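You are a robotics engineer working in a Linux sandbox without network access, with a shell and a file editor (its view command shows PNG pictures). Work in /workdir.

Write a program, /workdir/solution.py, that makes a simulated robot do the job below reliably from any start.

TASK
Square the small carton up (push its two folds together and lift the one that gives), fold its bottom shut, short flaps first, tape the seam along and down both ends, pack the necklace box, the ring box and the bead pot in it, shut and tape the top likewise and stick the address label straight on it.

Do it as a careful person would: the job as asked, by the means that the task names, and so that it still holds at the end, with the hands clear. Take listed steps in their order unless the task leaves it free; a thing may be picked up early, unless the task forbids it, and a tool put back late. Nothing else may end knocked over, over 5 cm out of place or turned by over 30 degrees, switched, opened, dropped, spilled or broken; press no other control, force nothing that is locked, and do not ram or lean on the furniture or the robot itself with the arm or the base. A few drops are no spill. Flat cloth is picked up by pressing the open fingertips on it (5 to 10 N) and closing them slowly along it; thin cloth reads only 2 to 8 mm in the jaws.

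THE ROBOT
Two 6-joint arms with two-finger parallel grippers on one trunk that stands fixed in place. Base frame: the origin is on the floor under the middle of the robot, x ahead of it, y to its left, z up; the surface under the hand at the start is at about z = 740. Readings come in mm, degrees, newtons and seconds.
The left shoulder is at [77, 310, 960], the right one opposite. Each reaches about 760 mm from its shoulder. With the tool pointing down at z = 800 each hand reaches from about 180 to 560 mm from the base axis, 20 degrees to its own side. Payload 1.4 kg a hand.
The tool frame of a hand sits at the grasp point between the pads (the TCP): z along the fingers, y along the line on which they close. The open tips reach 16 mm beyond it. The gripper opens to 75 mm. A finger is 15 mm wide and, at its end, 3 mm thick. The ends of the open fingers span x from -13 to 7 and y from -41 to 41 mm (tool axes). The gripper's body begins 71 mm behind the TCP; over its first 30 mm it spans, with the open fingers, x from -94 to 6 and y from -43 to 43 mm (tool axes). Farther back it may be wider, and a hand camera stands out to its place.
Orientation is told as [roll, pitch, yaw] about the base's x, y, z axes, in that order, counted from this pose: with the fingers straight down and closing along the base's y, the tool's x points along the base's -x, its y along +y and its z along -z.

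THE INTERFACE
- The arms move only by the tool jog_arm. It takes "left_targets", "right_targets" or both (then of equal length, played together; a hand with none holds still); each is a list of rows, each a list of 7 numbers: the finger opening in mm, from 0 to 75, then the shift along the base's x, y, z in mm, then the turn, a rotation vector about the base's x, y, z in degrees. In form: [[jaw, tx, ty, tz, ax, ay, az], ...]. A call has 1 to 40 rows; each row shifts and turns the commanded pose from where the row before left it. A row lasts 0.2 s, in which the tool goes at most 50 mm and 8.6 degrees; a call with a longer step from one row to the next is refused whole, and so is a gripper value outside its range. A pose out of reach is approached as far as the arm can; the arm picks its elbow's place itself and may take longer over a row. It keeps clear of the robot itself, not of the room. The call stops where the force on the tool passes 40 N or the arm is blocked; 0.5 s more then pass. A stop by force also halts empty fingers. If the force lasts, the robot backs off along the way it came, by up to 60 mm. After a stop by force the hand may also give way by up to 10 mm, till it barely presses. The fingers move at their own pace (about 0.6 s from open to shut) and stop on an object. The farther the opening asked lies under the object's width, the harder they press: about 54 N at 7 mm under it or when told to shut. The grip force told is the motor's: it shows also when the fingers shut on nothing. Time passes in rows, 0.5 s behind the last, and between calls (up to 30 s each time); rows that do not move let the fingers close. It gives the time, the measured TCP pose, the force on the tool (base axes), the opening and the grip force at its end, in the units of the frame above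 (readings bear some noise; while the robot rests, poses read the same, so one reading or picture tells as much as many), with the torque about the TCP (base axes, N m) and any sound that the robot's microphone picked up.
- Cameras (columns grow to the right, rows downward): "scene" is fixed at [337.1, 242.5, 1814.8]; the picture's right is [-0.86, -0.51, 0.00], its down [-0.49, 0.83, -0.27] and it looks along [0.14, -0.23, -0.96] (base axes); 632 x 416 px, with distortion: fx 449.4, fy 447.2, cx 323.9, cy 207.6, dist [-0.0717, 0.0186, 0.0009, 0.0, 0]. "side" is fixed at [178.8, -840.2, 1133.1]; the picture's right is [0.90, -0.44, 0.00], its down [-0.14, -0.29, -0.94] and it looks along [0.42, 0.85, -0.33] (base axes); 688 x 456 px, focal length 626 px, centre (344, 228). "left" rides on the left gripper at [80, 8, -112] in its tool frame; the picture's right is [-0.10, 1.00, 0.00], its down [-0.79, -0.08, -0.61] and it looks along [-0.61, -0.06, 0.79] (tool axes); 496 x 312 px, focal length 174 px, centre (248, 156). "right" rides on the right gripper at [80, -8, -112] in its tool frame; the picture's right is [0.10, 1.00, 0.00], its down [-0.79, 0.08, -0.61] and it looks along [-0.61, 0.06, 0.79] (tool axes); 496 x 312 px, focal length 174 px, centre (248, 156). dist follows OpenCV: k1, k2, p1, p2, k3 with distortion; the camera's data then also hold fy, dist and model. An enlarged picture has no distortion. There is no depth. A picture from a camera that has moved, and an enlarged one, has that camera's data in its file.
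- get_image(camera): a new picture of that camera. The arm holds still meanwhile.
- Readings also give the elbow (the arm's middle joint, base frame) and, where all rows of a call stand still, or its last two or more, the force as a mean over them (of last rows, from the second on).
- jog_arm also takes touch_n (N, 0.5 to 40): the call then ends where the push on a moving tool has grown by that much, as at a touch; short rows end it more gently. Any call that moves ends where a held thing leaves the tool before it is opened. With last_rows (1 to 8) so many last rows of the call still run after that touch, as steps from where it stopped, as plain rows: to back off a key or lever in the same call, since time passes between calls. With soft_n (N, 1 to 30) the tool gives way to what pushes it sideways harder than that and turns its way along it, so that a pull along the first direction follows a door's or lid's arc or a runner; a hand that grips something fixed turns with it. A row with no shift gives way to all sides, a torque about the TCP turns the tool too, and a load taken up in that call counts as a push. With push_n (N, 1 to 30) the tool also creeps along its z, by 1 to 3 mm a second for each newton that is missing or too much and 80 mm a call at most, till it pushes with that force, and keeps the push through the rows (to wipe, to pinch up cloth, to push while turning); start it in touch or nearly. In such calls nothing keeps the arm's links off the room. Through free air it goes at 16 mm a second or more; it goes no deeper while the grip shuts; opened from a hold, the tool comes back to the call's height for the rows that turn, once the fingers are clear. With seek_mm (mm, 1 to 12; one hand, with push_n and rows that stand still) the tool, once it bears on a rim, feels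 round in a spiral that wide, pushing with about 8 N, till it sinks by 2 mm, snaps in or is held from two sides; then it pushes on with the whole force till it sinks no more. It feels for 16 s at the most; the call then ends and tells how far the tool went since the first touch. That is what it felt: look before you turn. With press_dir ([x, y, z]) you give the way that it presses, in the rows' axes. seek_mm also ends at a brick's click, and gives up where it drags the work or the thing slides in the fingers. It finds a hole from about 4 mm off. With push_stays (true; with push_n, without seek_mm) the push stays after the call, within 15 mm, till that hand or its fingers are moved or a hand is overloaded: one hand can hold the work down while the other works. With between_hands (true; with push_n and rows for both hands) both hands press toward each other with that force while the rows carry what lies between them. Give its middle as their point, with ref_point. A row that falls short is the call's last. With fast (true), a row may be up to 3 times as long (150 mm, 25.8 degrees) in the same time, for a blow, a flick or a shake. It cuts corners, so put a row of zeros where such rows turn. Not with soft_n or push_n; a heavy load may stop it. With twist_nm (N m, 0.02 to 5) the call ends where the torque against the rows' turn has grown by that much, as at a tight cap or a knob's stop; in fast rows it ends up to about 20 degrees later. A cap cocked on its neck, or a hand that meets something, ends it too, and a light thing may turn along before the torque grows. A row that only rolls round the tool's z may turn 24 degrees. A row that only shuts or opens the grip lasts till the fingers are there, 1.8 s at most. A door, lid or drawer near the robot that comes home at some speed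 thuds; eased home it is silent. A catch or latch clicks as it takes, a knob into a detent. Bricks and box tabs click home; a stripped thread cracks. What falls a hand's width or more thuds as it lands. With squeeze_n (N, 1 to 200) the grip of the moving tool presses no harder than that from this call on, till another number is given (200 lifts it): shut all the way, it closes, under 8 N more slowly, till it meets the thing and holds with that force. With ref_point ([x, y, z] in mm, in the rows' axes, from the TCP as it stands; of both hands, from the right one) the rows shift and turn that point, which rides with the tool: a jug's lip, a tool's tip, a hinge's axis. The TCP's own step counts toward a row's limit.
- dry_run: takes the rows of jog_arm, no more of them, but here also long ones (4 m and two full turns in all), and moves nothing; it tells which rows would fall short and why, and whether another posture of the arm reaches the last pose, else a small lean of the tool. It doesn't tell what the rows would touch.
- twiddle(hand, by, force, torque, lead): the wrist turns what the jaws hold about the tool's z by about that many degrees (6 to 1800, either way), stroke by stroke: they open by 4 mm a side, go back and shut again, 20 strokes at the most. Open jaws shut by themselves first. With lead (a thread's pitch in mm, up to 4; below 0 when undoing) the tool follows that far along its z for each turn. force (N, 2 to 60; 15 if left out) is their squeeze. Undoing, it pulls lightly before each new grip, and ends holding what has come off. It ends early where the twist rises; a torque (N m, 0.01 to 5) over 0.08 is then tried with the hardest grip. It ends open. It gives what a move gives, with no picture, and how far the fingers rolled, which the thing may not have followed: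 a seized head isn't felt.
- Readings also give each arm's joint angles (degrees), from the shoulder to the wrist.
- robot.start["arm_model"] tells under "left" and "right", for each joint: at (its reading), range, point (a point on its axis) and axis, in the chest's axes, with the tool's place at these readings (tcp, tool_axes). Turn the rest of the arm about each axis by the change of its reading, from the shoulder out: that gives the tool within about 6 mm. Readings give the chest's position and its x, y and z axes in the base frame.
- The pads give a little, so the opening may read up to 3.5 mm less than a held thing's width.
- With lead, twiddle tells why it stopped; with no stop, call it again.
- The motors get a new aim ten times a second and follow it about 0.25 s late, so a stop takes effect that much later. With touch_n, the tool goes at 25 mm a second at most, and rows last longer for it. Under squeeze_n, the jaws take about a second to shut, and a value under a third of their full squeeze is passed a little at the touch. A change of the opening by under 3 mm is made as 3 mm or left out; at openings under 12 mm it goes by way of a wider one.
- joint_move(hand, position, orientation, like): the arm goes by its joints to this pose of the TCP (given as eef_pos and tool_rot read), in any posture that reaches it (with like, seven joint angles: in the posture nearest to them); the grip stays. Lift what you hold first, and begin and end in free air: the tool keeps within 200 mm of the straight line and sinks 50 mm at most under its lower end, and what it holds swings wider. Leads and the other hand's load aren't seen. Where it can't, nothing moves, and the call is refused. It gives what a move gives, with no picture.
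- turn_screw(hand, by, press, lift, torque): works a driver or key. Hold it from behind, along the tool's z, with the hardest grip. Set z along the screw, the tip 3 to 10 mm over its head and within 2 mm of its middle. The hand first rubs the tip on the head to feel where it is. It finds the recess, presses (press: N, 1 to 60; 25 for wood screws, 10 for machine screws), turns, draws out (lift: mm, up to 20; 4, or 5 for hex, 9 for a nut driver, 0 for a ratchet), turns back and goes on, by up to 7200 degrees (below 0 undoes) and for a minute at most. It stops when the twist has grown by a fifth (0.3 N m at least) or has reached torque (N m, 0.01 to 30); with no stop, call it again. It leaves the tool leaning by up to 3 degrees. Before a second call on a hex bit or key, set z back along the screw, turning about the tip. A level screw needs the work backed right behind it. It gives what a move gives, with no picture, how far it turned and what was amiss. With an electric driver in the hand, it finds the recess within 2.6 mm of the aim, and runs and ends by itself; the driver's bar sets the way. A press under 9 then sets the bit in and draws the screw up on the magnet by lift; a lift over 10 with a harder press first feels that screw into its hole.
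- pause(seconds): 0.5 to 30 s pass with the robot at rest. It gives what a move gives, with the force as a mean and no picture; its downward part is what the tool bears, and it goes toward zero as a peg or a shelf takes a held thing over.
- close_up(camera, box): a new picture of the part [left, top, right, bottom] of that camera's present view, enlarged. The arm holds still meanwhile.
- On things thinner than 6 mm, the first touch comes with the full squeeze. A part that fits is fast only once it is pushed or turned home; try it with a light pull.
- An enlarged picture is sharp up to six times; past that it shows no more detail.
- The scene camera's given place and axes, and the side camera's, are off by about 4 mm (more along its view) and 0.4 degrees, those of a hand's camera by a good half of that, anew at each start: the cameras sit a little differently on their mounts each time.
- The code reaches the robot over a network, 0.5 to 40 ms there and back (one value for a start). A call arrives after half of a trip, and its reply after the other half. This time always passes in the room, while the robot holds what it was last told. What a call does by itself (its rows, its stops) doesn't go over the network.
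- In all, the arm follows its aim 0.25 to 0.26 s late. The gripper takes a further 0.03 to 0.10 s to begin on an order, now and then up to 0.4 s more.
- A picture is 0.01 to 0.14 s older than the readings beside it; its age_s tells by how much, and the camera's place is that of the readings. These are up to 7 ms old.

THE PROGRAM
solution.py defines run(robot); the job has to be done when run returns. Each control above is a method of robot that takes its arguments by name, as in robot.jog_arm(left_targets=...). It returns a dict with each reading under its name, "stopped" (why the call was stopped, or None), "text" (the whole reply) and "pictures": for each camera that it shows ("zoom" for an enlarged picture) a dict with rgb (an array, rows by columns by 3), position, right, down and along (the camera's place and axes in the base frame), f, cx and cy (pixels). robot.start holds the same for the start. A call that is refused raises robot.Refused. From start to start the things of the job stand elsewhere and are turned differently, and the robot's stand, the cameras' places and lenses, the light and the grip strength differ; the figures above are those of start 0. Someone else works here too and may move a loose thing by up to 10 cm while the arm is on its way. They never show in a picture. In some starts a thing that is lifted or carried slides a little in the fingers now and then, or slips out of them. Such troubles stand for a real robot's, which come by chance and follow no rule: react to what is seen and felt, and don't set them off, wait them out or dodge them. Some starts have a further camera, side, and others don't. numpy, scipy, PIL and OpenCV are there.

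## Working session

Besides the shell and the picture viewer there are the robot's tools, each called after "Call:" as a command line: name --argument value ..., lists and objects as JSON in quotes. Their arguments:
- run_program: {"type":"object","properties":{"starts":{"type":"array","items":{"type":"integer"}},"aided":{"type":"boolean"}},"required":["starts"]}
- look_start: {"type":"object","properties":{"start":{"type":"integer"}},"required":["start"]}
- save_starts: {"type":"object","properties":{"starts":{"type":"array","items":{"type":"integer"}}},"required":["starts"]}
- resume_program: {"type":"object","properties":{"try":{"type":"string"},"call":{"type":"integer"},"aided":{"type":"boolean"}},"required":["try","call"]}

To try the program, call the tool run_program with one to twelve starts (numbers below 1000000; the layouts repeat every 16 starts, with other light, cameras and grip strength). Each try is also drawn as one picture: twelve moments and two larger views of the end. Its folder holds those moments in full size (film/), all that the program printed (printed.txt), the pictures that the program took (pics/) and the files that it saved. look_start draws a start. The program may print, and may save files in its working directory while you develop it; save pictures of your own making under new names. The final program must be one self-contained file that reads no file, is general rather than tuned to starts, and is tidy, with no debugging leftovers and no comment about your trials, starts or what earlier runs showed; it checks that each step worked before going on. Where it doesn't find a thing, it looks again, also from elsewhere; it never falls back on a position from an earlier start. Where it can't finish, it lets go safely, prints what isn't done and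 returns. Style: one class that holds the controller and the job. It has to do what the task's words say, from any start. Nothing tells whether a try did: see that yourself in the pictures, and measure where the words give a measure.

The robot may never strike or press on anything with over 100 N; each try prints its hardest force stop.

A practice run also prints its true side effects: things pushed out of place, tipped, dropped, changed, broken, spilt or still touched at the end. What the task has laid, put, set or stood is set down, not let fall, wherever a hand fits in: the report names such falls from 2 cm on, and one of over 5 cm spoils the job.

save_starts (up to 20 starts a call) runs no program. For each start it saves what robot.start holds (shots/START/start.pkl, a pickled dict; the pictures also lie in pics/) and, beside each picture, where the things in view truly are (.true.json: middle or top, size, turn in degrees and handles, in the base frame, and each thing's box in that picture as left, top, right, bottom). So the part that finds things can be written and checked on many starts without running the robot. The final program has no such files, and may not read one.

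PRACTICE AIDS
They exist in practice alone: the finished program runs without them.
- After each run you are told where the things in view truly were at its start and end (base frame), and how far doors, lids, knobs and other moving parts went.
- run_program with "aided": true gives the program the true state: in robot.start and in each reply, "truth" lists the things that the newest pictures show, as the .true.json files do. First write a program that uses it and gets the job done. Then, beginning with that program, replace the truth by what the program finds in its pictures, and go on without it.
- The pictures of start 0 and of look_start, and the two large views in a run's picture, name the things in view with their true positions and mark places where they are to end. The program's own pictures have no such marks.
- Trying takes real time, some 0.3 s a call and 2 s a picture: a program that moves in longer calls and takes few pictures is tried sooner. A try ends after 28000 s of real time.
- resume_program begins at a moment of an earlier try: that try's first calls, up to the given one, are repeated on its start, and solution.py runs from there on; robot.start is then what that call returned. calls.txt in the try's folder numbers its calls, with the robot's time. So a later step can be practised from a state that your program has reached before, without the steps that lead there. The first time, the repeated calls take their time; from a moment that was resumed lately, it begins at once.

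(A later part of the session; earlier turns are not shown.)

```bash
cd /workdir && cat src/90_dev.py dev/drop.py dev/a.py dev/r.py dev/go.py mk.sh lg.sh; ls dev tools
```

```text
# ======================================================================== development only
import os, pickle, json, warnings, time, traceback
warnings.simplefilter('ignore')
np.set_printoptions(precision=1, suppress=True, linewidth=200)
_log = open('log.txt', 'w')
def log(*a): print(*[round(float(x), 2) if isinstance(x, (float, np.floating)) else x for x in a], file=_log, flush=True)
class _P(pickle.Pickler):
    def persistent_id(self, o):
        if isinstance(o, type) and globals().get(o.__name__) is o and o.__module__ == Packer.__module__: return o.__name__
class _U(pickle.Unpickler):
    def persistent_load(self, n): return globals()[n]
VERBOSE = [False]; STOP = [None]; TRACE = [None]
class Halt(Exception): pass
class Dev(Packer):
    def __init__(self, robot):
        self.n = 0; self.truth = {}; self.cams = dict(robot.start.get('pictures') or {}); self.offset = None; self.misfit = 0
        if 'scene' not in self.cams: robot.start['pictures'] = {'scene': None}
        super().__init__(robot); self.note(robot.start)
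    def note(self, r):
        for t in r.get('truth') or []: self.truth[t['name']] = dict(t, n=self.n)
    def call(self, name, **kw):
        self.n += 1; r = super().call(name, **kw); self.note(r)
        if name == 'get_image': self.cams[kw['camera']] = r['pictures'][kw['camera']]
        if name == 'jog_arm':
            for l in r['text'].split('\n'):
                if l and not l.startswith(('time_s', 'left_', 'right_', 'chest', 'truth', 'stops so far')) and 'joints allow' not in l: log(f'   !#{self.n}', l[:230])
        return r
    def move(self, left=None, right=None, **kw):
        for h, ws in (('left', left), ('right', right)):
            for w in ([] if ws is None else [ws] if isinstance(ws, Way) else ws):
                q = self.joints(h, w); sl = leeway(h, q)
                if sl < 0.5: log(f'   IK#{self.n+1}', h, w.p, q, round(sl, 1))
        try: return super().move(left, right, **kw)
        finally:
            if VERBOSE[0]: self.show(hands=[h for h, w in (('left', left), ('right', right)) if w is not None])
            names = [f.name for f in traceback.extract_stack()]
            if TRACE[0] in names and not {'travel', *TRACE[1:]} & set(names): self.trace(f'#{self.n}')
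    def show(self, tag='', hands=SIDE):
        for h in hands:
            p, R = self.pose(h); w = self.way[h]
            log(f"#{self.n} {tag} {h[0]} tip={self.tip(h)} err={p+R@TIP-w.p-w.R@TIP} dr={np.linalg.norm(turn_vector(R@w.R.T)):.1f} F={-np.array(self.read[h+'_ft_force'])} want={w.force} w={self.read[h+'_width']} q={joints_for(h,*self.reading(h)).round()}")
    def pic(self, cam): return self.call('get_image', camera=cam)['pictures'][cam]
    def peek(self, cam, P, size):
        if cam not in self.cams: self.pic(cam)
        c = self.cams[cam]; d = P - c['position']; z = d @ c['along']; u = c['cx'] + c['f'] * (d @ c['right']) / z; v = c['cy'] + c['f'] * (d @ c['down']) / z
        k = c['f'] * size / 2 / z; H, W = c['rgb'].shape[:2]
        return self.call('close_up', camera=cam, box=[int(max(0, u - k * W / H)), int(max(0, v - k)), int(min(W, u + k * W / H)), int(min(H, v + k))])['pictures']['zoom']
    def ang(self):
        T = self.truth; g = lambda n: T.get('small carton ' + n, {}).get('now'); r = lambda e: ' '.join(str(None if g(x + e) is None else round(g(x + e))) for x in ('left', 'right', 'front', 'back'))
        return f"wall {g('left wall')} bot {r(' bottom flap')} top {r(' top flap')}"
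    def save(self, name, **kw):
        _P(open(f'/workdir/ck/{name}.pkl', 'wb')).dump(({k: v for k, v in self.__dict__.items() if k not in ('robot', 'last', 'next_step')}, kw))
    def restore(self, name):
        d, kw = _U(open(f'/workdir/ck/{name}.pkl', 'rb')).load(); self.__dict__.update(d); g = self.poses.get('tape gun')
        if g is not None and len(g) == 3: self.know('tape gun', (*g, 0, 0))
        if self.gun_home is not None and len(self.gun_home) == 3: self.gun_home = vec(*self.gun_home, 0, 0)
        return kw
    def true_frame(self):
        T = {k[13:]: np.array(t['centre']) for k, t in self.truth.items() if k.startswith('small carton') and 'centre' in t and t['n'] == self.n}
        P = {k[13:]: np.array(t['pivot']) for k, t in self.truth.items() if k.endswith('flap') and t['n'] == self.n}
        M = {'': (0, 0, -71.7), 'back wall': (0, 0, 71.7), 'left wall': (-101.7, 0, 0), 'right wall': (101.7, 0, 0)}
        a = [M[k] for k in M if k in T]; b = [T[k] for k in M if k in T]
        for k, p in P.items():
            s, e, _ = k.split(); m = M['' if s == 'front' else s + ' wall']; a.append((m[0], (47 if s in ('left', 'right') else 50.5) * (1 if e == 'top' else -1), m[2])); b.append(p)
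        assert len(a) > 3
        a, b = np.array(a, float), np.array(b, float); R = Rotation.align_vectors(b - b.mean(0), a - a.mean(0))[0].as_matrix()
        return b.mean(0) - R @ a.mean(0), R[:, 0], R[:, 1]
    def measure_flat(self):
        super().measure_flat(); t = self.truth.get('small carton'); p = self.poses['flat carton']
        if t and self.offset is None: self.offset = (vec(*t['centre'][:2], 0), p - vec(*t['centre'][:2], nearest(t['yaw'], p[2], 180)))
    def true(self, name):
        t = self.truth[name]; o, d = self.offset
        return o + turn(Z, d[2]) @ (vec(*t['centre']) - o) + vec(*d[:2], 0), t.get('yaw', 0) + d[2]
    def overview(self, *a):
        v = super().overview(*a); self.last = v; return v
    def look(self, cam):
        v = super().look(cam); self.last = v; return v
    def trace(self, tag, *a):
        self.peek('side' if 'side' in self.cams else 'scene', self.things.get('carton', self.things.get('flat carton'))[0].p + Z * 20, 400)
        log(tag, self.ang(), *[self.tip(h) for h in SIDE], [(round(norm(self.asked[h][0]-self.reading(h)[0])), round(norm(vec(*self.read[h+'_ft_force'])))) for h in SIDE], *[np.array(x) for x in a])
    def trace_label(self, tag, *a):
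        if 'address label' not in self.truth: return
        t = self.truth['address label']; p, yaw = self.true('address label'); o, ex, f = self.frame()
        if t['n'] == self.n: log(f'#{self.n}', tag, (p - self.rim()) @ np.column_stack([ex, f, Z]), nearest(yaw + 90 - self.poses['carton'][2], 0, 180), t['tilt'], t['foot_top_z'], *a)
    def note_tape(self, tag, r):
        F = -vec(*self.read['right_ft_force']) - 4.7 * Z; _, ex, f = self.frame()
        log(f'      t#{self.n}', tag, r, 'F', vec(F @ ex, F @ f, F[2]))
    def measure(self):
        try: super().measure()
        finally:
            try:
                p, ex, up = self.true_frame(); o, d = self.offset; T = turn(Z, d[2]); t = vec(*(o + T @ (p - o) + vec(*d[:2], 0))[:2], nearest(heading(T @ ex), -60, 180))
            except Exception: t = ''
            log(f'   m#{self.n} {self.misfit:.2f}', self.poses.get('carton', vec()).round().astype(int), t, self.ang())
            v = self.last; pickle.dump((tuple(v._replace(red=v.red.astype(np.float16), yellow=v.yellow.astype(np.float16), light=v.light.astype(np.float16))), dict(self.poses), dict(self.truth), self.top), open(f'v{self.n:03d}.pkl', 'wb'))
    def next_step(self):
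        s = super().next_step(); self.save(f'{os.path.basename(os.getcwd())[:3]}_{start_no()}_{self.n}')
        log(f"STEP #{self.n} {self.read['time_s']:.0f}s", s and s[0])
        if s and STOP[0] and STOP[0] in s[0]: raise Halt()
        return s
    def attempt(self, action):
        def logged():
            try: action()
            except (Trouble, self.robot.Refused) as e:
                log(f'TROUBLE #{self.n}', e, [f'{f.name}:{f.lineno}' for f in traceback.extract_tb(e.__traceback__)][1:])
                if STOP[0] == 'trouble': raise Halt()
                raise
        return super().attempt(logged)
def start_no(): return os.getcwd().split('start')[-1]
def run(robot):
    c = Dev(robot); t = time.process_time()
    try: main(c, start_no())
    except Halt: pass
    except Exception as e: log(*[f'{f.name}:{f.lineno}' for f in traceback.extract_tb(e.__traceback__)], repr(e)[:300]); print('FAILED', repr(e)[:150])
    log('END cpu', time.process_time() - t)
def main(c,n):
    c.restore(CK[n]); c.adrift=set(); base=Dev.next_step
    for kind in DROPS[n]:
        middle, seam, across = c.rim(), *c.frame()[1:]
        def drop():
            route=[c.lift_gun(lambda pose:(c.gun_grip(*TAPING_GRIP),None))[0],*GUN_ROUTE]
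            last=vec(*(middle + seam * 207)[:2], heading(seam) + 270, 0, 90); last[2]=nearest(last[2],180)
            if kind=='high':
                c.carry_gun(*route,last); pitch=92
                G = np.column_stack([seam * cos(pitch) - Z * sin(pitch), across, seam * sin(pitch) + Z * cos(pitch)])
                c.travel('right',c.gun_way(c.grip,middle+seam*155-46*Z,G))
            elif isinstance(kind,tuple): c.carry_gun(route[0],vec(*kind))
            else: c.carry_gun(*route,route[-1]+(last-route[-1])*kind)
            c.let_go('right',75); raise Trouble('dropped')
        steps=[('drop',drop)]
        def nxt(s=c):
            if steps: return steps.pop()
            r=base(s); log('   gun',s.poses.get('tape gun'),{k:v for k,v in s.truth.get('red tape gun',{}).items() if k in('centre','yaw','tilt')})
            if not r or r[0].startswith('tape the'): raise Halt()
            return r
        c.next_step=nxt; log('==== DROP',kind)
        try: c.work(); break
        except Halt: pass
CK={'87':'137_87_183','85':'137_85_161'}
DROPS={'87':[0.5,1.0,'high'],'85':[(490,-480,-60,-100,0),0.75,'high']}
def main(c,n):
    c.restore(CK[n]); c.__dict__.setdefault("creased",set()); c.adrift=set(ADRIFT); c.work()
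ADRIFT=[]
def main(c,n):
    c.work()
#!/bin/bash
cd /workdir; cat src/[0-8]*.py src/90_dev.py "$@" > solution.py; mkdir -p /tmp/mk; cd /tmp/mk; python3 -c "import runpy; runpy.run_path('/workdir/solution.py')" && (python3 -m pyflakes /workdir/solution.py 2>/dev/null | grep -i undefined; echo built)
#!/bin/bash
# lg.sh run [exclude-regex]
cd /workdir; for r in runs/$1_start*; do echo "== $r"; grep -v 't#' $r/log.txt | grep -vE "^confirm [0-9]{1,2}$|heard: rip$|${2:-^zzz}" | awk '/IK#/{if(!(($1) in s)){s[$1]=1;print};next}{print}' | cut -c1-190; done
dev:
a.py
base.py
drop.py
e1.py
e10.py
e11.py
e12.py
e13.py
e14.py
e15.py
e16.py
e17.py
e18.py
e19.py
e2.py
e20.py
e21.py
e22.py
e23.py
e24.py
e25.py
e26.py
e27.py
e28.py
e29.py
e3.py
e30.py
e31.py
e32.py
e33.py
e34.py
e35.py
e36.py
e37.py
e38.py
e39.py
e4.py
e40.py
e41.py
e42.py
e43.py
e44.py
e45.py
e46.py
e47.py
e5.py
e6.py
e7.py
e8.py
e9.py
f1.py
f2.py
f3.py
g1.py
g2.py
g3.py
g4.py
g5.py
g6.py
g7.py
g8.py
g9.py
go.py
gun.py
h1.py
h2.py
h3.py
h4.py
h5.py
p1.py
p2.py
p3.py
p4.py
q1.py
q10.py
q11.py
q12.py
q13.py
q14.py
q15.py
q16.py
q17.py
q18.py
q19.py
q2.py
q20.py
q21.py
q22.py
q3.py
q30.py
q31.py
q4.py
q5.py
q6.py
q7.py
q8.py
q8b.py
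q9.py
r.py
s1.py
s2.py
s3.py
t0.py
t1.py
t2.py
t3.py
trace.py
v1.py
v2.py
v3.py
v4.py
v5.py
w1.py
w2.py
x.py

tools:
calfit.py
calstudy.py
cam.py
data.py
env.py
fake.py
flipik.py
guard.py
handview.py
hv.py
ik2.py
ik3.py
ik4.py
ik5.py
ik6.py
ikstudy.py
mont.py
pics.py
replay.py
sub.py
summ.py
tapeik.py
tapeik2.py
tapeik3.py
tapeik4.py
tapeik5.py
tapeik6.py
tapeik7.py
topview.py
```

```bash
cd /workdir && cat src/50_carton.py src/40_square.py
```

```text
    # ---------------------------------------------------------------- handling the opened carton

    def frame(self):
        """The point on the table under the carton's middle, the seam's direction, and the direction across it."""
        x, y, yaw = self.poses["carton"][:3]
        return vec(x, y, TABLE), level(yaw), level(yaw + 90)

    def expect(self, **changes):
        """Note what a step should have changed on the carton."""
        names = ("x", "y", "yaw", "tilt", "skewed", "left", "right", "near", "far", "lower")
        self.know("carton", [changes.get(name, value) for name, value in zip(names, self.poses["carton"])])

    def unfolded(self):
        """The upper flaps that are still to be folded, in their order."""
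        return [name for name, (k, folded) in FLAPS.items() if self.poses["carton"][k] < folded]

    def with_flaps(self, view, pose):
        """The standing carton's pose, with those upper flaps corrected whose edges are not where they should be."""
        steps = np.hypot(*[cv2.morphologyEx(tone, cv2.MORPH_GRADIENT, np.ones((3, 3))) for tone in (view.light, 2 * view.red)])
        evidence, pose = (ramp(steps, 0, 0.2) - 0.5) * view.free, pose.copy()
        for name, (k, folded) in reversed(FLAPS.items()):
            if (self.seams, name) not in self.creased or name in SIDE and pose[7:9].max() > 15:
                continue
            angles = np.arange(-8, 97 if k < 7 else 61, 4)
            scores = vec(*[evidence[carton_edges(view, (*pose[:k], angle, *pose[k + 1:]))].sum() for angle in angles])
            expected, doubt = (angles >= folded, 5) if pose[k] >= folded else (np.abs(angles - pose[k]) < 9, 60)
            if scores.max() > scores[expected].max() + doubt:
                pose[k] = angles[scores.argmax()]
        return pose

    def measure(self):
        """Measure the carton with the scene camera; of the states that it may be in, take the one that fits best."""
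        expected = self.poses["carton"]
        view = self.overview(vec(*expected[:2], TABLE + 100), 700)

        def match(guess, within=170):
            spread = (12, 12, 5, 0, 2 if self.seams or guess[6] > 45 else 8)
            return self.locate("carton", [view], guess, within, spread, turns=30, but=("flat carton",))

        pose, misfit = match(expected)
        shut = 90 * bool(self.seams)
        others = []
        if self.former is not None and np.abs(self.former - expected)[[3, 7, 9]].max() > 45:
            others += [match(self.former)]
        if misfit > 0.1:
            others += [match((*expected[:3], 90, 0, *[shut] * 4, 0)), match((*expected[:3], 0, 0, 0, 0, 0, 0, shut))]
        for other, worse in others:
            if worse < misfit - 0.015:
                log('   other', other, round(worse, 3), 'against', pose, round(misfit, 3))
                pose, misfit = other, worse
        if "flat carton" in self.poses:
            flat, worse = self.locate("flat carton", [view], self.poses["flat carton"], 130, turns=30, but=("carton",))
            self.know("flat carton", flat if worse < misfit else None)
            if worse < misfit:
                return self.know("carton", None)
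        if not pose[3] and pose[7] < 80 and ((seen := self.with_flaps(view, pose)) != pose).any():
            log('   flaps', seen, 'against', pose)
            pose, misfit = match(seen, 0)
        self.misfit = misfit
        if misfit > 0.3:
            raise Trouble("the carton isn't seen in any state that it should be in")
        self.know("carton", pose)

    def stand(self):
        """Pinch a long flap and stand the carton at its place; one that lies on its side is tipped on to its far end."""
        x, y, yaw, tilt, skewed = self.poses["carton"][:5]
        goal, lower = FOLDING[bool(self.seams)], 90 * bool(self.seams)
        skews = (skewed, 0) if self.seams else (-skewed if tilt else skewed, -18)        # a standing carton springs back further

        def pinch(slant, swing, along, share=0.0, jaw=0.0, back=0.0, up=0.0):
            angle, skew = 90 - tilt * (1 - share), np.interp(share, (0, 1), skews)
            *place, course = vec(x, y, yaw) + (goal - (x, y, yaw)) * share
            seam, across = level(course), level(course + 90)
            middle = vec(*place, TABLE + up + 73 * cos(angle) + (52 + 70 * cos(lower)) * sin(angle))
            flap = -across * (102 + back) + Z * (72 * cos(skew) + 0.1 * back) - seam * (along + 72 * sin(skew))
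            R = turn(-seam, angle + slant * (1 - share)) @ axes(cos(swing) * across + sin(swing) * seam, across)
            return touch(middle + turn(-seam, angle) @ flap, R, jaw, at=vec(0, 0, 12))

        def room(grip):
            return min(self.ease("left", [pinch(*grip), pinch(*grip, back=50), pinch(*grip, 0.35, up=25)]), 6)

        grip = max(((slant, swing, along) for along, swing in product((30, 0), (60, 66))
                    for slant in (range(15, 43, 3) if tilt else (0, -8, 8))), key=room); log('pinch', grip, room(grip))
        if room(grip) < 2:
            return self.slide(LYING if tilt else goal)
        pinch = partial(pinch, *grip)
        self.travel("left", pinch(0, 50, 50))
        self.confirm()
        self.go("left", pinch(0, 50), speed=100, rest=1)
        self.go("left", pinch(0), rest=4)
        if self.width("left") < 1:
            raise Trouble("the flap wasn't caught")
        self.go("left", [pinch(share, up=np.interp(share, (0, 0.2, 1), (10, 25, 20))) for share in np.linspace(0, 1, 7)], speed=120)
        self.go("left", pinch(1)._replace(force=-2 * Z), speed=30, rest=2)
        self.expect(x=goal[0], y=goal[1], yaw=goal[2], tilt=0, skewed=skews[1], left=0, right=0, near=0, far=-3, lower=lower)
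        self.go("left", pinch(1, 50), rest=2)
        self.go("left", pinch(1, 50, 70))

    def rim(self):
        """The middle of the carton's upper face, once that is shut."""
        return self.frame()[0] + Z * (106.5 + 69 * cos(self.poses["carton"][-1]))

    def fold_short(self, hand):
        """Fold the short flap on a hand's side in, so far that it stays there; the other hand backs the opposite wall."""
        middle, seam, across = self.rim() - Z * 7, *self.frame()[1:]
        other, inward = OTHER[hand], seam * SIDE[hand]
        hinge = (seam * 101.7 + across * 14) * SIDE[hand]
        tools = {"left": axes(turn(seam, 20) @ (seam * sin(30) - Z * cos(30)), -across),
                 "right": axes(turn(seam, 32) @ (-seam * sin(3) - Z * cos(3)), -across)}

        def ways(angle, force=0.0, gap=0.0, up=0.0):
            along, onto = inward * sin(angle) + Z * cos(angle), inward * cos(angle) - Z * sin(angle)
            level_force = force * max(cos(angle), 0)
            fold = touch(middle - hinge + along * (59 if force else 55) - onto * 3 + Z * up, tools[hand], 36,
                         onto * force - Z * 0.3 * level_force, vec(0, -18 * np.sign(tools[hand][:, 1] @ inward), 16))
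            back = touch(middle + hinge + inward * (5 + gap) + Z * (1.3 * up - 14), tools[other], 0, -inward * level_force)
            return (fold, back) if hand == "left" else (back, fold)

        self.approach(*ways(-15, gap=18, up=60))
        self.move(*ways(-15, gap=18), speed=100, rest=1)
        self.creased.add((self.seams, hand))
        steps = ((0, 1), (10, 3.5), (20, 5.5), (30, 6), (45, 6), (60, 6), (75, 6), (90, 6), (105, 5), (118, 5), (129, 6))
        self.move(*zip(*[ways(*step) for step in steps]), speed=40, rest=1)
        if self.strayed(hand):
            raise Trouble("the flap isn't felt under the finger")
        self.expect(skewed=0, **{hand: 70})
        self.move(*zip(*[ways(angle, gap=12) for angle in (120, 100, 80, 60, 40)], ways(30, gap=12, up=50)), speed=80)

    def fold_long(self, name):
        """Pinch the far or the near long flap and fold it; the right hand keeps the short ones under the first."""
        middle, seam, across = self.rim(), *self.frame()[1:]
        side, start = 1 if name == "far" else -1, max(self.poses["carton"][FLAPS[name][0]], 0)

        def hold(up, along=55, roll=0, down=0.0, aside=12):
            R = turn(across, roll) @ axes(turn(seam, 33) @ -Z, -across)
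            return touch(middle + seam * along - across * aside + Z * up, R, 75, -Z * down, vec(0, 39 * np.sign(R[:, 1] @ seam), 16))

        def pinch(angle, jaw=0.0, down=0.0, twist=0.0, back=0.0):
            T, forward = turn(seam, side * angle), -Z * cos(72) + seam * sin(72)
            point = middle - Z * 3.5 + side * across * 70 - seam * 82 + T @ (Z * 54 + side * across * 2 - forward * back)
            way = touch(point, T @ axes(forward, -Z), jaw, -Z * down, at=vec(0, 0, 12))
            return way._replace(torque=way.torque + side * seam * twist)

        def bend(*steps, **options):
            self.go("left", [pinch(max(angle, start), 0, *push) for angle, *push in steps], speed=60, spin=30, **options)
            log('bend', steps[-1], self.width("left"), self.pose("left")[0] - self.way["left"].p, turn_vector(self.pose("left")[1] @ self.way["left"].R.T))
            if not 1 < self.width("left") < 4.5 or self.strayed("left"):
                raise Trouble("the flap is jammed or has slipped out")

        self.approach(pinch(start, 45, back=60), hold(110) if side == 1 else self.way["right"])
        self.go("left", pinch(start, 45), speed=100, rest=1)
        self.go("left", pinch(start), rest=3)
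        if self.width("left") < 1:
            raise Trouble("the flap wasn't caught")
        self.creased.add((self.seams, name))
        if side == 1:       # one finger takes the right flap down, and only then can the other one reach over the left flap
            bend((0, 4.5))
            self.go("right", [hold(45, roll=22), hold(0, 54, 22, 2), hold(0, 38, 22, 1)], speed=70)
            along = 38 - np.clip((self.tip("right") - self.way["right"].p - self.way["right"].R @ TIP) @ seam, 0, 12)
            self.go("right", [hold(0, along, 22, 1), hold(-4, along, 8), hold(-10, 38)], speed=70)
        bend((0, 7), (15, 7, 0.3), (30, 5, 0.15))
        bend((45, 5))
        if side == 1:
            self.go("right", hold(110, 39, aside=30))
            self.park("right")
        bend((60, 5), (84, 4.5), rest=2)
        self.expect(left=85, right=85, **{name: 38})
        self.go("left", [pinch(60, 0, 3), pinch(42)])
        self.go("left", pinch(42, 34), rest=1)
        self.go("left", pinch(42, 34, back=45))

    def axle(self, path, half):
        """How two fingertips on opposite walls take the axle between them through some points, each with a yaw.

        Gives how much room that leaves, and the hands' ways for a point, a yaw, a gap to the walls and a force."""
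        body = np.vstack(hand_parts(0)) - TIP
        body = body[body[:, 2] < 0] / norm(body[body[:, 2] < 0])[:, None]

        def way(hand, R, point, yaw, gap=0.0, force=0.0):
            inward, R = level(yaw) * SIDE[hand], turn(Z, yaw) @ R
            return touch(point - inward * (half + gap), R, 0, inward * force, max(TIPS, key=lambda at: inward @ R @ at))

        def tool(hand):
            def slope(R):           # by how many degrees the hand keeps off the wall
                return -np.degrees((SIDE[hand] * body @ R[0]).max())

            def merit(R):
                ways = [way(hand, R, *path[k], 20) for k in (0, 2, -1)]
                low = min(self.hand_points(hand, *way[:3])[:, 2].min() for way in ways) - TABLE
                return min(self.ease(hand, ways, self.others("carton")), low - 8, slope(R))

            options = [axes(level(90 - 90 * SIDE[hand] + swing) * cos(pitch) - Z * sin(pitch), Z) @ turn(Z, roll)
                       for swing, pitch, roll in product(range(-60, 31, 6), (15, 25, 35, 45), range(0, 360, 15))]
            return max(((merit(R), R) for R in options if slope(R) > 4), key=lambda option: option[0])

        rooms, tools = zip(*map(tool, SIDE))
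        return min(rooms), lambda *where: [way(hand, R, *where) for hand, R in zip(SIDE, tools)]

    def carry(self, options, force):
        """Move the carton between two fingertips; the options are paths for the axle, each with half of its length."""
        found = []
        for path, half in options:
            found.append((*self.axle(path, half), path))
            if found[-1][0] > 3:
                break
        room, ways, path = max(found, key=lambda option: option[0]); log('axle', len(found), room)
        self.approach(*ways(*path[0], 22))
        self.move(*ways(*path[0], 8), speed=80)
        self.move(*ways(*path[0], 0, force), speed=30, rest=1)
        self.move(*zip(*[ways(*step, 0, force) for step in path]), speed=50, rest=1)
        self.move(*zip(ways(*path[-1]), ways(*path[-1], 22)), speed=70)

    def slide(self, goal):
        """Slide the carton to a place, by its ends or else by its long walls."""
        height, holds = self.rim()[2] - 55, ((0, -25, 103.5), (-90, 0, 73.5), (-90, -50, 73.5), (0, 20, 103.5))
        if self.poses["carton"][3]:
            height, holds = TABLE + 65, ((0, 0, 103.5), (0, -30, 103.5), (0, 30, 103.5))
        line = np.linspace(self.poses["carton"][:3], goal, 5)
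        self.carry([([(vec(x, y, height) + aside * level(yaw + swing + 90), yaw + swing) for x, y, yaw in line], half)
                    for swing, aside, half in holds], 5)
        self.expect(x=goal[0], y=goal[1], yaw=goal[2])

    def roll_over(self):
        """Lift the carton, which stands on its open flaps, by an axle near its front, and let it swing down on its back."""
        middle, _, across = self.frame()
        yaw = self.poses["carton"][2]
        path = ((-43, 120), (-43, 150), (-43, 190), (-35, 188), (-10, 177), (20, 163), (45, 148), (60, 132), (65, 113))
        self.carry([([(middle + across * forward + Z * up, yaw) for forward, up in path], 103.5)], 8)
        self.know("carton", (*(middle + across * 70)[:2], yaw, 90, 0, 90, 90, 90, 90, 0))
    # ---------------------------------------------------------------- squaring the carton up

    @staticmethod
    def flat_points(pose):
        return placed([grid(np.linspace(-102, 242, 13), np.linspace(-122, 122, 9), (8,))], *pose)[0]

    @staticmethod
    def folds(pose, swings, slope=35.5):
        """The ways of squaring up: fingertips at the near fold, one at the far fold, and that fold between two of them.

        The tips slope so that, with one corner on the table, another one meets the fold between its two walls."""
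        seam, Q = level(pose[2]), turn(Z, pose[2] + 90)
        R = Q @ turn(Z, -swings[1]) @ turn(X, slope) @ DOWN @ turn(Z, -58)
        heel, upper = vec(7, -40.5, 16), vec(7, 37.5, 16)
        near, aside = vec(*pose[:2], TABLE) - seam * 112 - Q[:, 0] * 16, Q[:, 0] * (Q[:, 0] @ R @ (NIB - upper) - 20)

        def stop(along=0.0, down=0.0, up=0.0, lean=35, back=0.0):
            tool = Q @ turn(Z, swings[0]) @ turn(X, -lean) @ DOWN
            return touch(near + Z * (up + 3.5) - seam * back, tool, 0, seam * along - Z * down, vec(0, -3, 16))

        def edge(force=0.0, down=0.0, up=0.0, back=0.0):
            span = aside + seam * np.sqrt(341 ** 2 - up ** 2) + Z * (up + R[2] @ (NIB - heel))
            return touch(near + span + seam * back, R, 75, -unit(span) * force - Z * down, NIB)

        def notch(angle, along=0.0, down=0.0, off=NONE):
            span = aside + seam * (204 + 140 * cos(angle) + 12 * max(0, -cos(angle) / sin(angle)))
            way = touch(near + span + off + Z * (7 + 140 * sin(angle) - R[2] @ (upper - NIB)), R, 75, -unit(span) * along, NIB)
            return way._replace(force=way.force - Z * down, torque=way.torque + touch(NONE, R, 75, -Z * down, upper).torque)

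        return stop, edge, notch

    def swings(self, pose, need):
        """How far each hand has to swing round its fold to square a carton up there; None if one of them can't."""
        def ease(hand, swing):
            stop, edge, notch = self.folds(pose, (swing, swing))
            ways = {"left": [stop(), stop(up=60), *(stop(lean=48, up=up, back=0.65 * up) for up in (0, 25, 50))],
                    "right": [edge(back=24), edge(up=50, back=24), notch(65), notch(135)]}
            return self.ease(hand, ways[hand], FIXED)

        found = [next((swing for swing in options if ease(hand, swing) > need), None)
                 for hand, options in (("left", (0, 10, 20)), ("right", range(16, 49, 8)))]
        return None if None in found else found

    def work_place(self):
        """Poses through which the flat carton can slide to a place where both hands can square it up."""
        start = self.poses["flat carton"]
        goals = sorted(grid(range(430, 501, 10), range(-210, -69, 10), range(-92, -67, 4)),
                       key=lambda goal: norm((goal - (456, -140, -84)) * vec(1, 0.6, 2)))
        first = self.gap(self.flat_points(start), FIXED)
        for need, goal in [(3.5, start)] * bool((np.abs(start - (460, -140, -81)) <= (35, 70, 13)).all()) + list(product((8, 6, 4), goals)):
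            if self.gap(self.flat_points(goal), FIXED) < 2 * need or not self.swings(goal, need):
                continue
            for detour in sorted(grid((-50, 0, 50), (-50, 0, 50), (0,)), key=norm):
                path = [start + (goal - start) * s + detour * sin(180 * s) for s in np.linspace(0, 1, 13)]
                if all(self.gap(self.flat_points(pose), FIXED) > min(first - 1, 8) for pose in path):
                    return path
        raise Trouble("there is no room to square the carton up")

    def drag(self, path, pull):
        """Slide the flat carton through some poses, with the fingertips of both hands pressed on it."""
        half = path[len(path) // 2]
        towards = turn(Z, -half[2]) @ unit(vec(60, 300, 0) - vec(*half[:2], 0) - 70 * level(half[2]))
        lines, tools = {}, {}
        for hand, side in SIDE.items():
            spot = vec(70, 0, 0) + side * 100 * towards
            lines[hand] = [placed([spot + Z * np.interp(spot[0], (-100, 40), (6, 11))], *pose)[0] for pose in path]
            facing = unit(vec(60, 300 * side, 0) - lines[hand][0] * vec(1, 1, 0))
            tools[hand] = self.reaching(hand, [*lines[hand], lines[hand][0] + Z * 60, lines[hand][-1] + Z * 60], grasp_axes(facing, -8))

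        def ways(k, up=0.0, press=0.0, pull=0.0):
            return [touch(line[k] + Z * up, tools[hand], 0, unit(line[max(k, 1)] - line[max(k, 1) - 1] + Z * 1e-3) * pull - Z * press)
                    for hand, line in lines.items()]

        self.approach(*ways(0, 60))
        self.move(*ways(0, 12), speed=100)
        self.move(*ways(0, 0, 6), speed=30, rest=1)
        self.move(*zip(*[ways(k, 0, 6, pull) for k in range(len(path))]), speed=70, rest=1)
        self.move(*zip(ways(-1, 0, 4), ways(-1, 4), ways(-1, 60)), speed=100)
        self.know("flat carton", path[-1])

    def make_room(self):
        """Put the goods out of the way and slide the flat carton to the place of work."""
        for attempt in range(6):
            path = self.work_place()
            goal = path[-1]
            zone = [self.flat_points(pose) for pose in path[::2]] + placed([grid((-190, -150, -110), range(-80, 81, 20), (8,))], *goal)
            self.clear_away(np.vstack([*zone, WORK]))
            self.park("left")
            self.measure_flat()
            if norm(self.poses["flat carton"] - path[0]) > 8:
                continue
            if norm(goal - path[0]) < 4:
                return
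            strokes = int(abs(goal[2] - path[0][2]) / 45) + 1
            self.drag(path[:int(np.ceil(12 / strokes)) + 1], 2.4 + 0.4 * attempt)
            self.park("left", "right")
            self.measure_flat(); log('dragged', path[0], goal, self.poses["flat carton"])
        raise Trouble("the flat carton can't be slid into place")

    def square_up(self):
        """Push the carton's two folds together, harder and harder, and lift the one that gives."""
        self.make_room()
        pose = self.poses["flat carton"]
        stop, edge, notch = self.folds(pose, self.swings(pose, 6) or self.swings(pose, 2))

        def span():
            return norm(self.tip("left") - self.tip("right", NIB))

        self.approach(stop(up=60), edge(up=50, back=24))
        self.move(stop(up=8), edge(up=8, back=24), speed=100, rest=1)
        self.move(stop(0, 6), edge(0, 2.5, back=24), speed=25)
        self.move([stop(3, 6), stop(7, 6), stop(7, 6)], [edge(7, 2), edge(10), edge(10, up=25)], speed=35, rest=1)
        flat = span(); log('flat', flat)
        if abs(flat - 337) > 10:
            raise Trouble("the folds weren't caught")
        self.know("carton", (*pose[:2] - 2 * level(pose[2])[:2], pose[2], 90, 9, 0, 0, 0, 0, 0))
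        for force in (23, 28, 33):
            self.move(stop(0.8 * force, 6), edge(force, up=28), speed=60, rest=2)
            self.move([stop(11, 6), stop(7, 6)], [edge(15, up=52), notch(45, 8, 1)], speed=80, rest=1); log('span', force, span())
            if flat - span() > 9:
                break
        if not 9 < flat - span() < 45:
            raise Trouble("the fold didn't give")
        self.bend_over(stop, notch, level(pose[2]))

    def reopen(self):
        """Square up a carton that has sunk back part of the way."""
        x, y, yaw, _, skewed = self.poses["carton"][:5]
        seam = level(yaw)
        pose = vec(x, y, yaw) - (72 * sin(skewed) + 4) * seam
        stop, _, notch = self.folds(pose, self.swings(pose, 2) or (0, 24))
        self.approach(stop(up=60), notch(90 - skewed, off=Z * 4 + seam * 45))
        self.move([stop(up=8), stop(0, 6)], [notch(90 - skewed, off=seam * gap) for gap in (30, 15)], speed=60, rest=1)
        self.move([stop(3, 6), stop(7, 6)], [notch(90 - skewed, 3), notch(max(90 - skewed, 45), 8, 1)], speed=50, rest=1)
        self.expect(x=pose[0], y=pose[1], skewed=9)
        self.bend_over(stop, notch, seam)

    def bend_over(self, stop, notch, seam):
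        """Bend the walls so far past upright that they spring back to about square."""
        self.move([stop(4, 6, lean=lean) for lean in (38, 44, 48)], [notch(*step) for step in ((65, 5, 3), (88, 3.5, 5), (105, 2, 7))], speed=45)
        self.go("left", [stop(lean=48), stop(lean=48, up=160, back=104)])
        self.go("right", [notch(120, 0.5, 7), notch(135, 0, 7)], speed=80, rest=2)
        self.go("right", [notch(120, 0, 2), notch(105, 0, 1), notch(90), notch(78, off=Z * 4), notch(78, off=Z * 60 + seam * 25)], speed=70)
```

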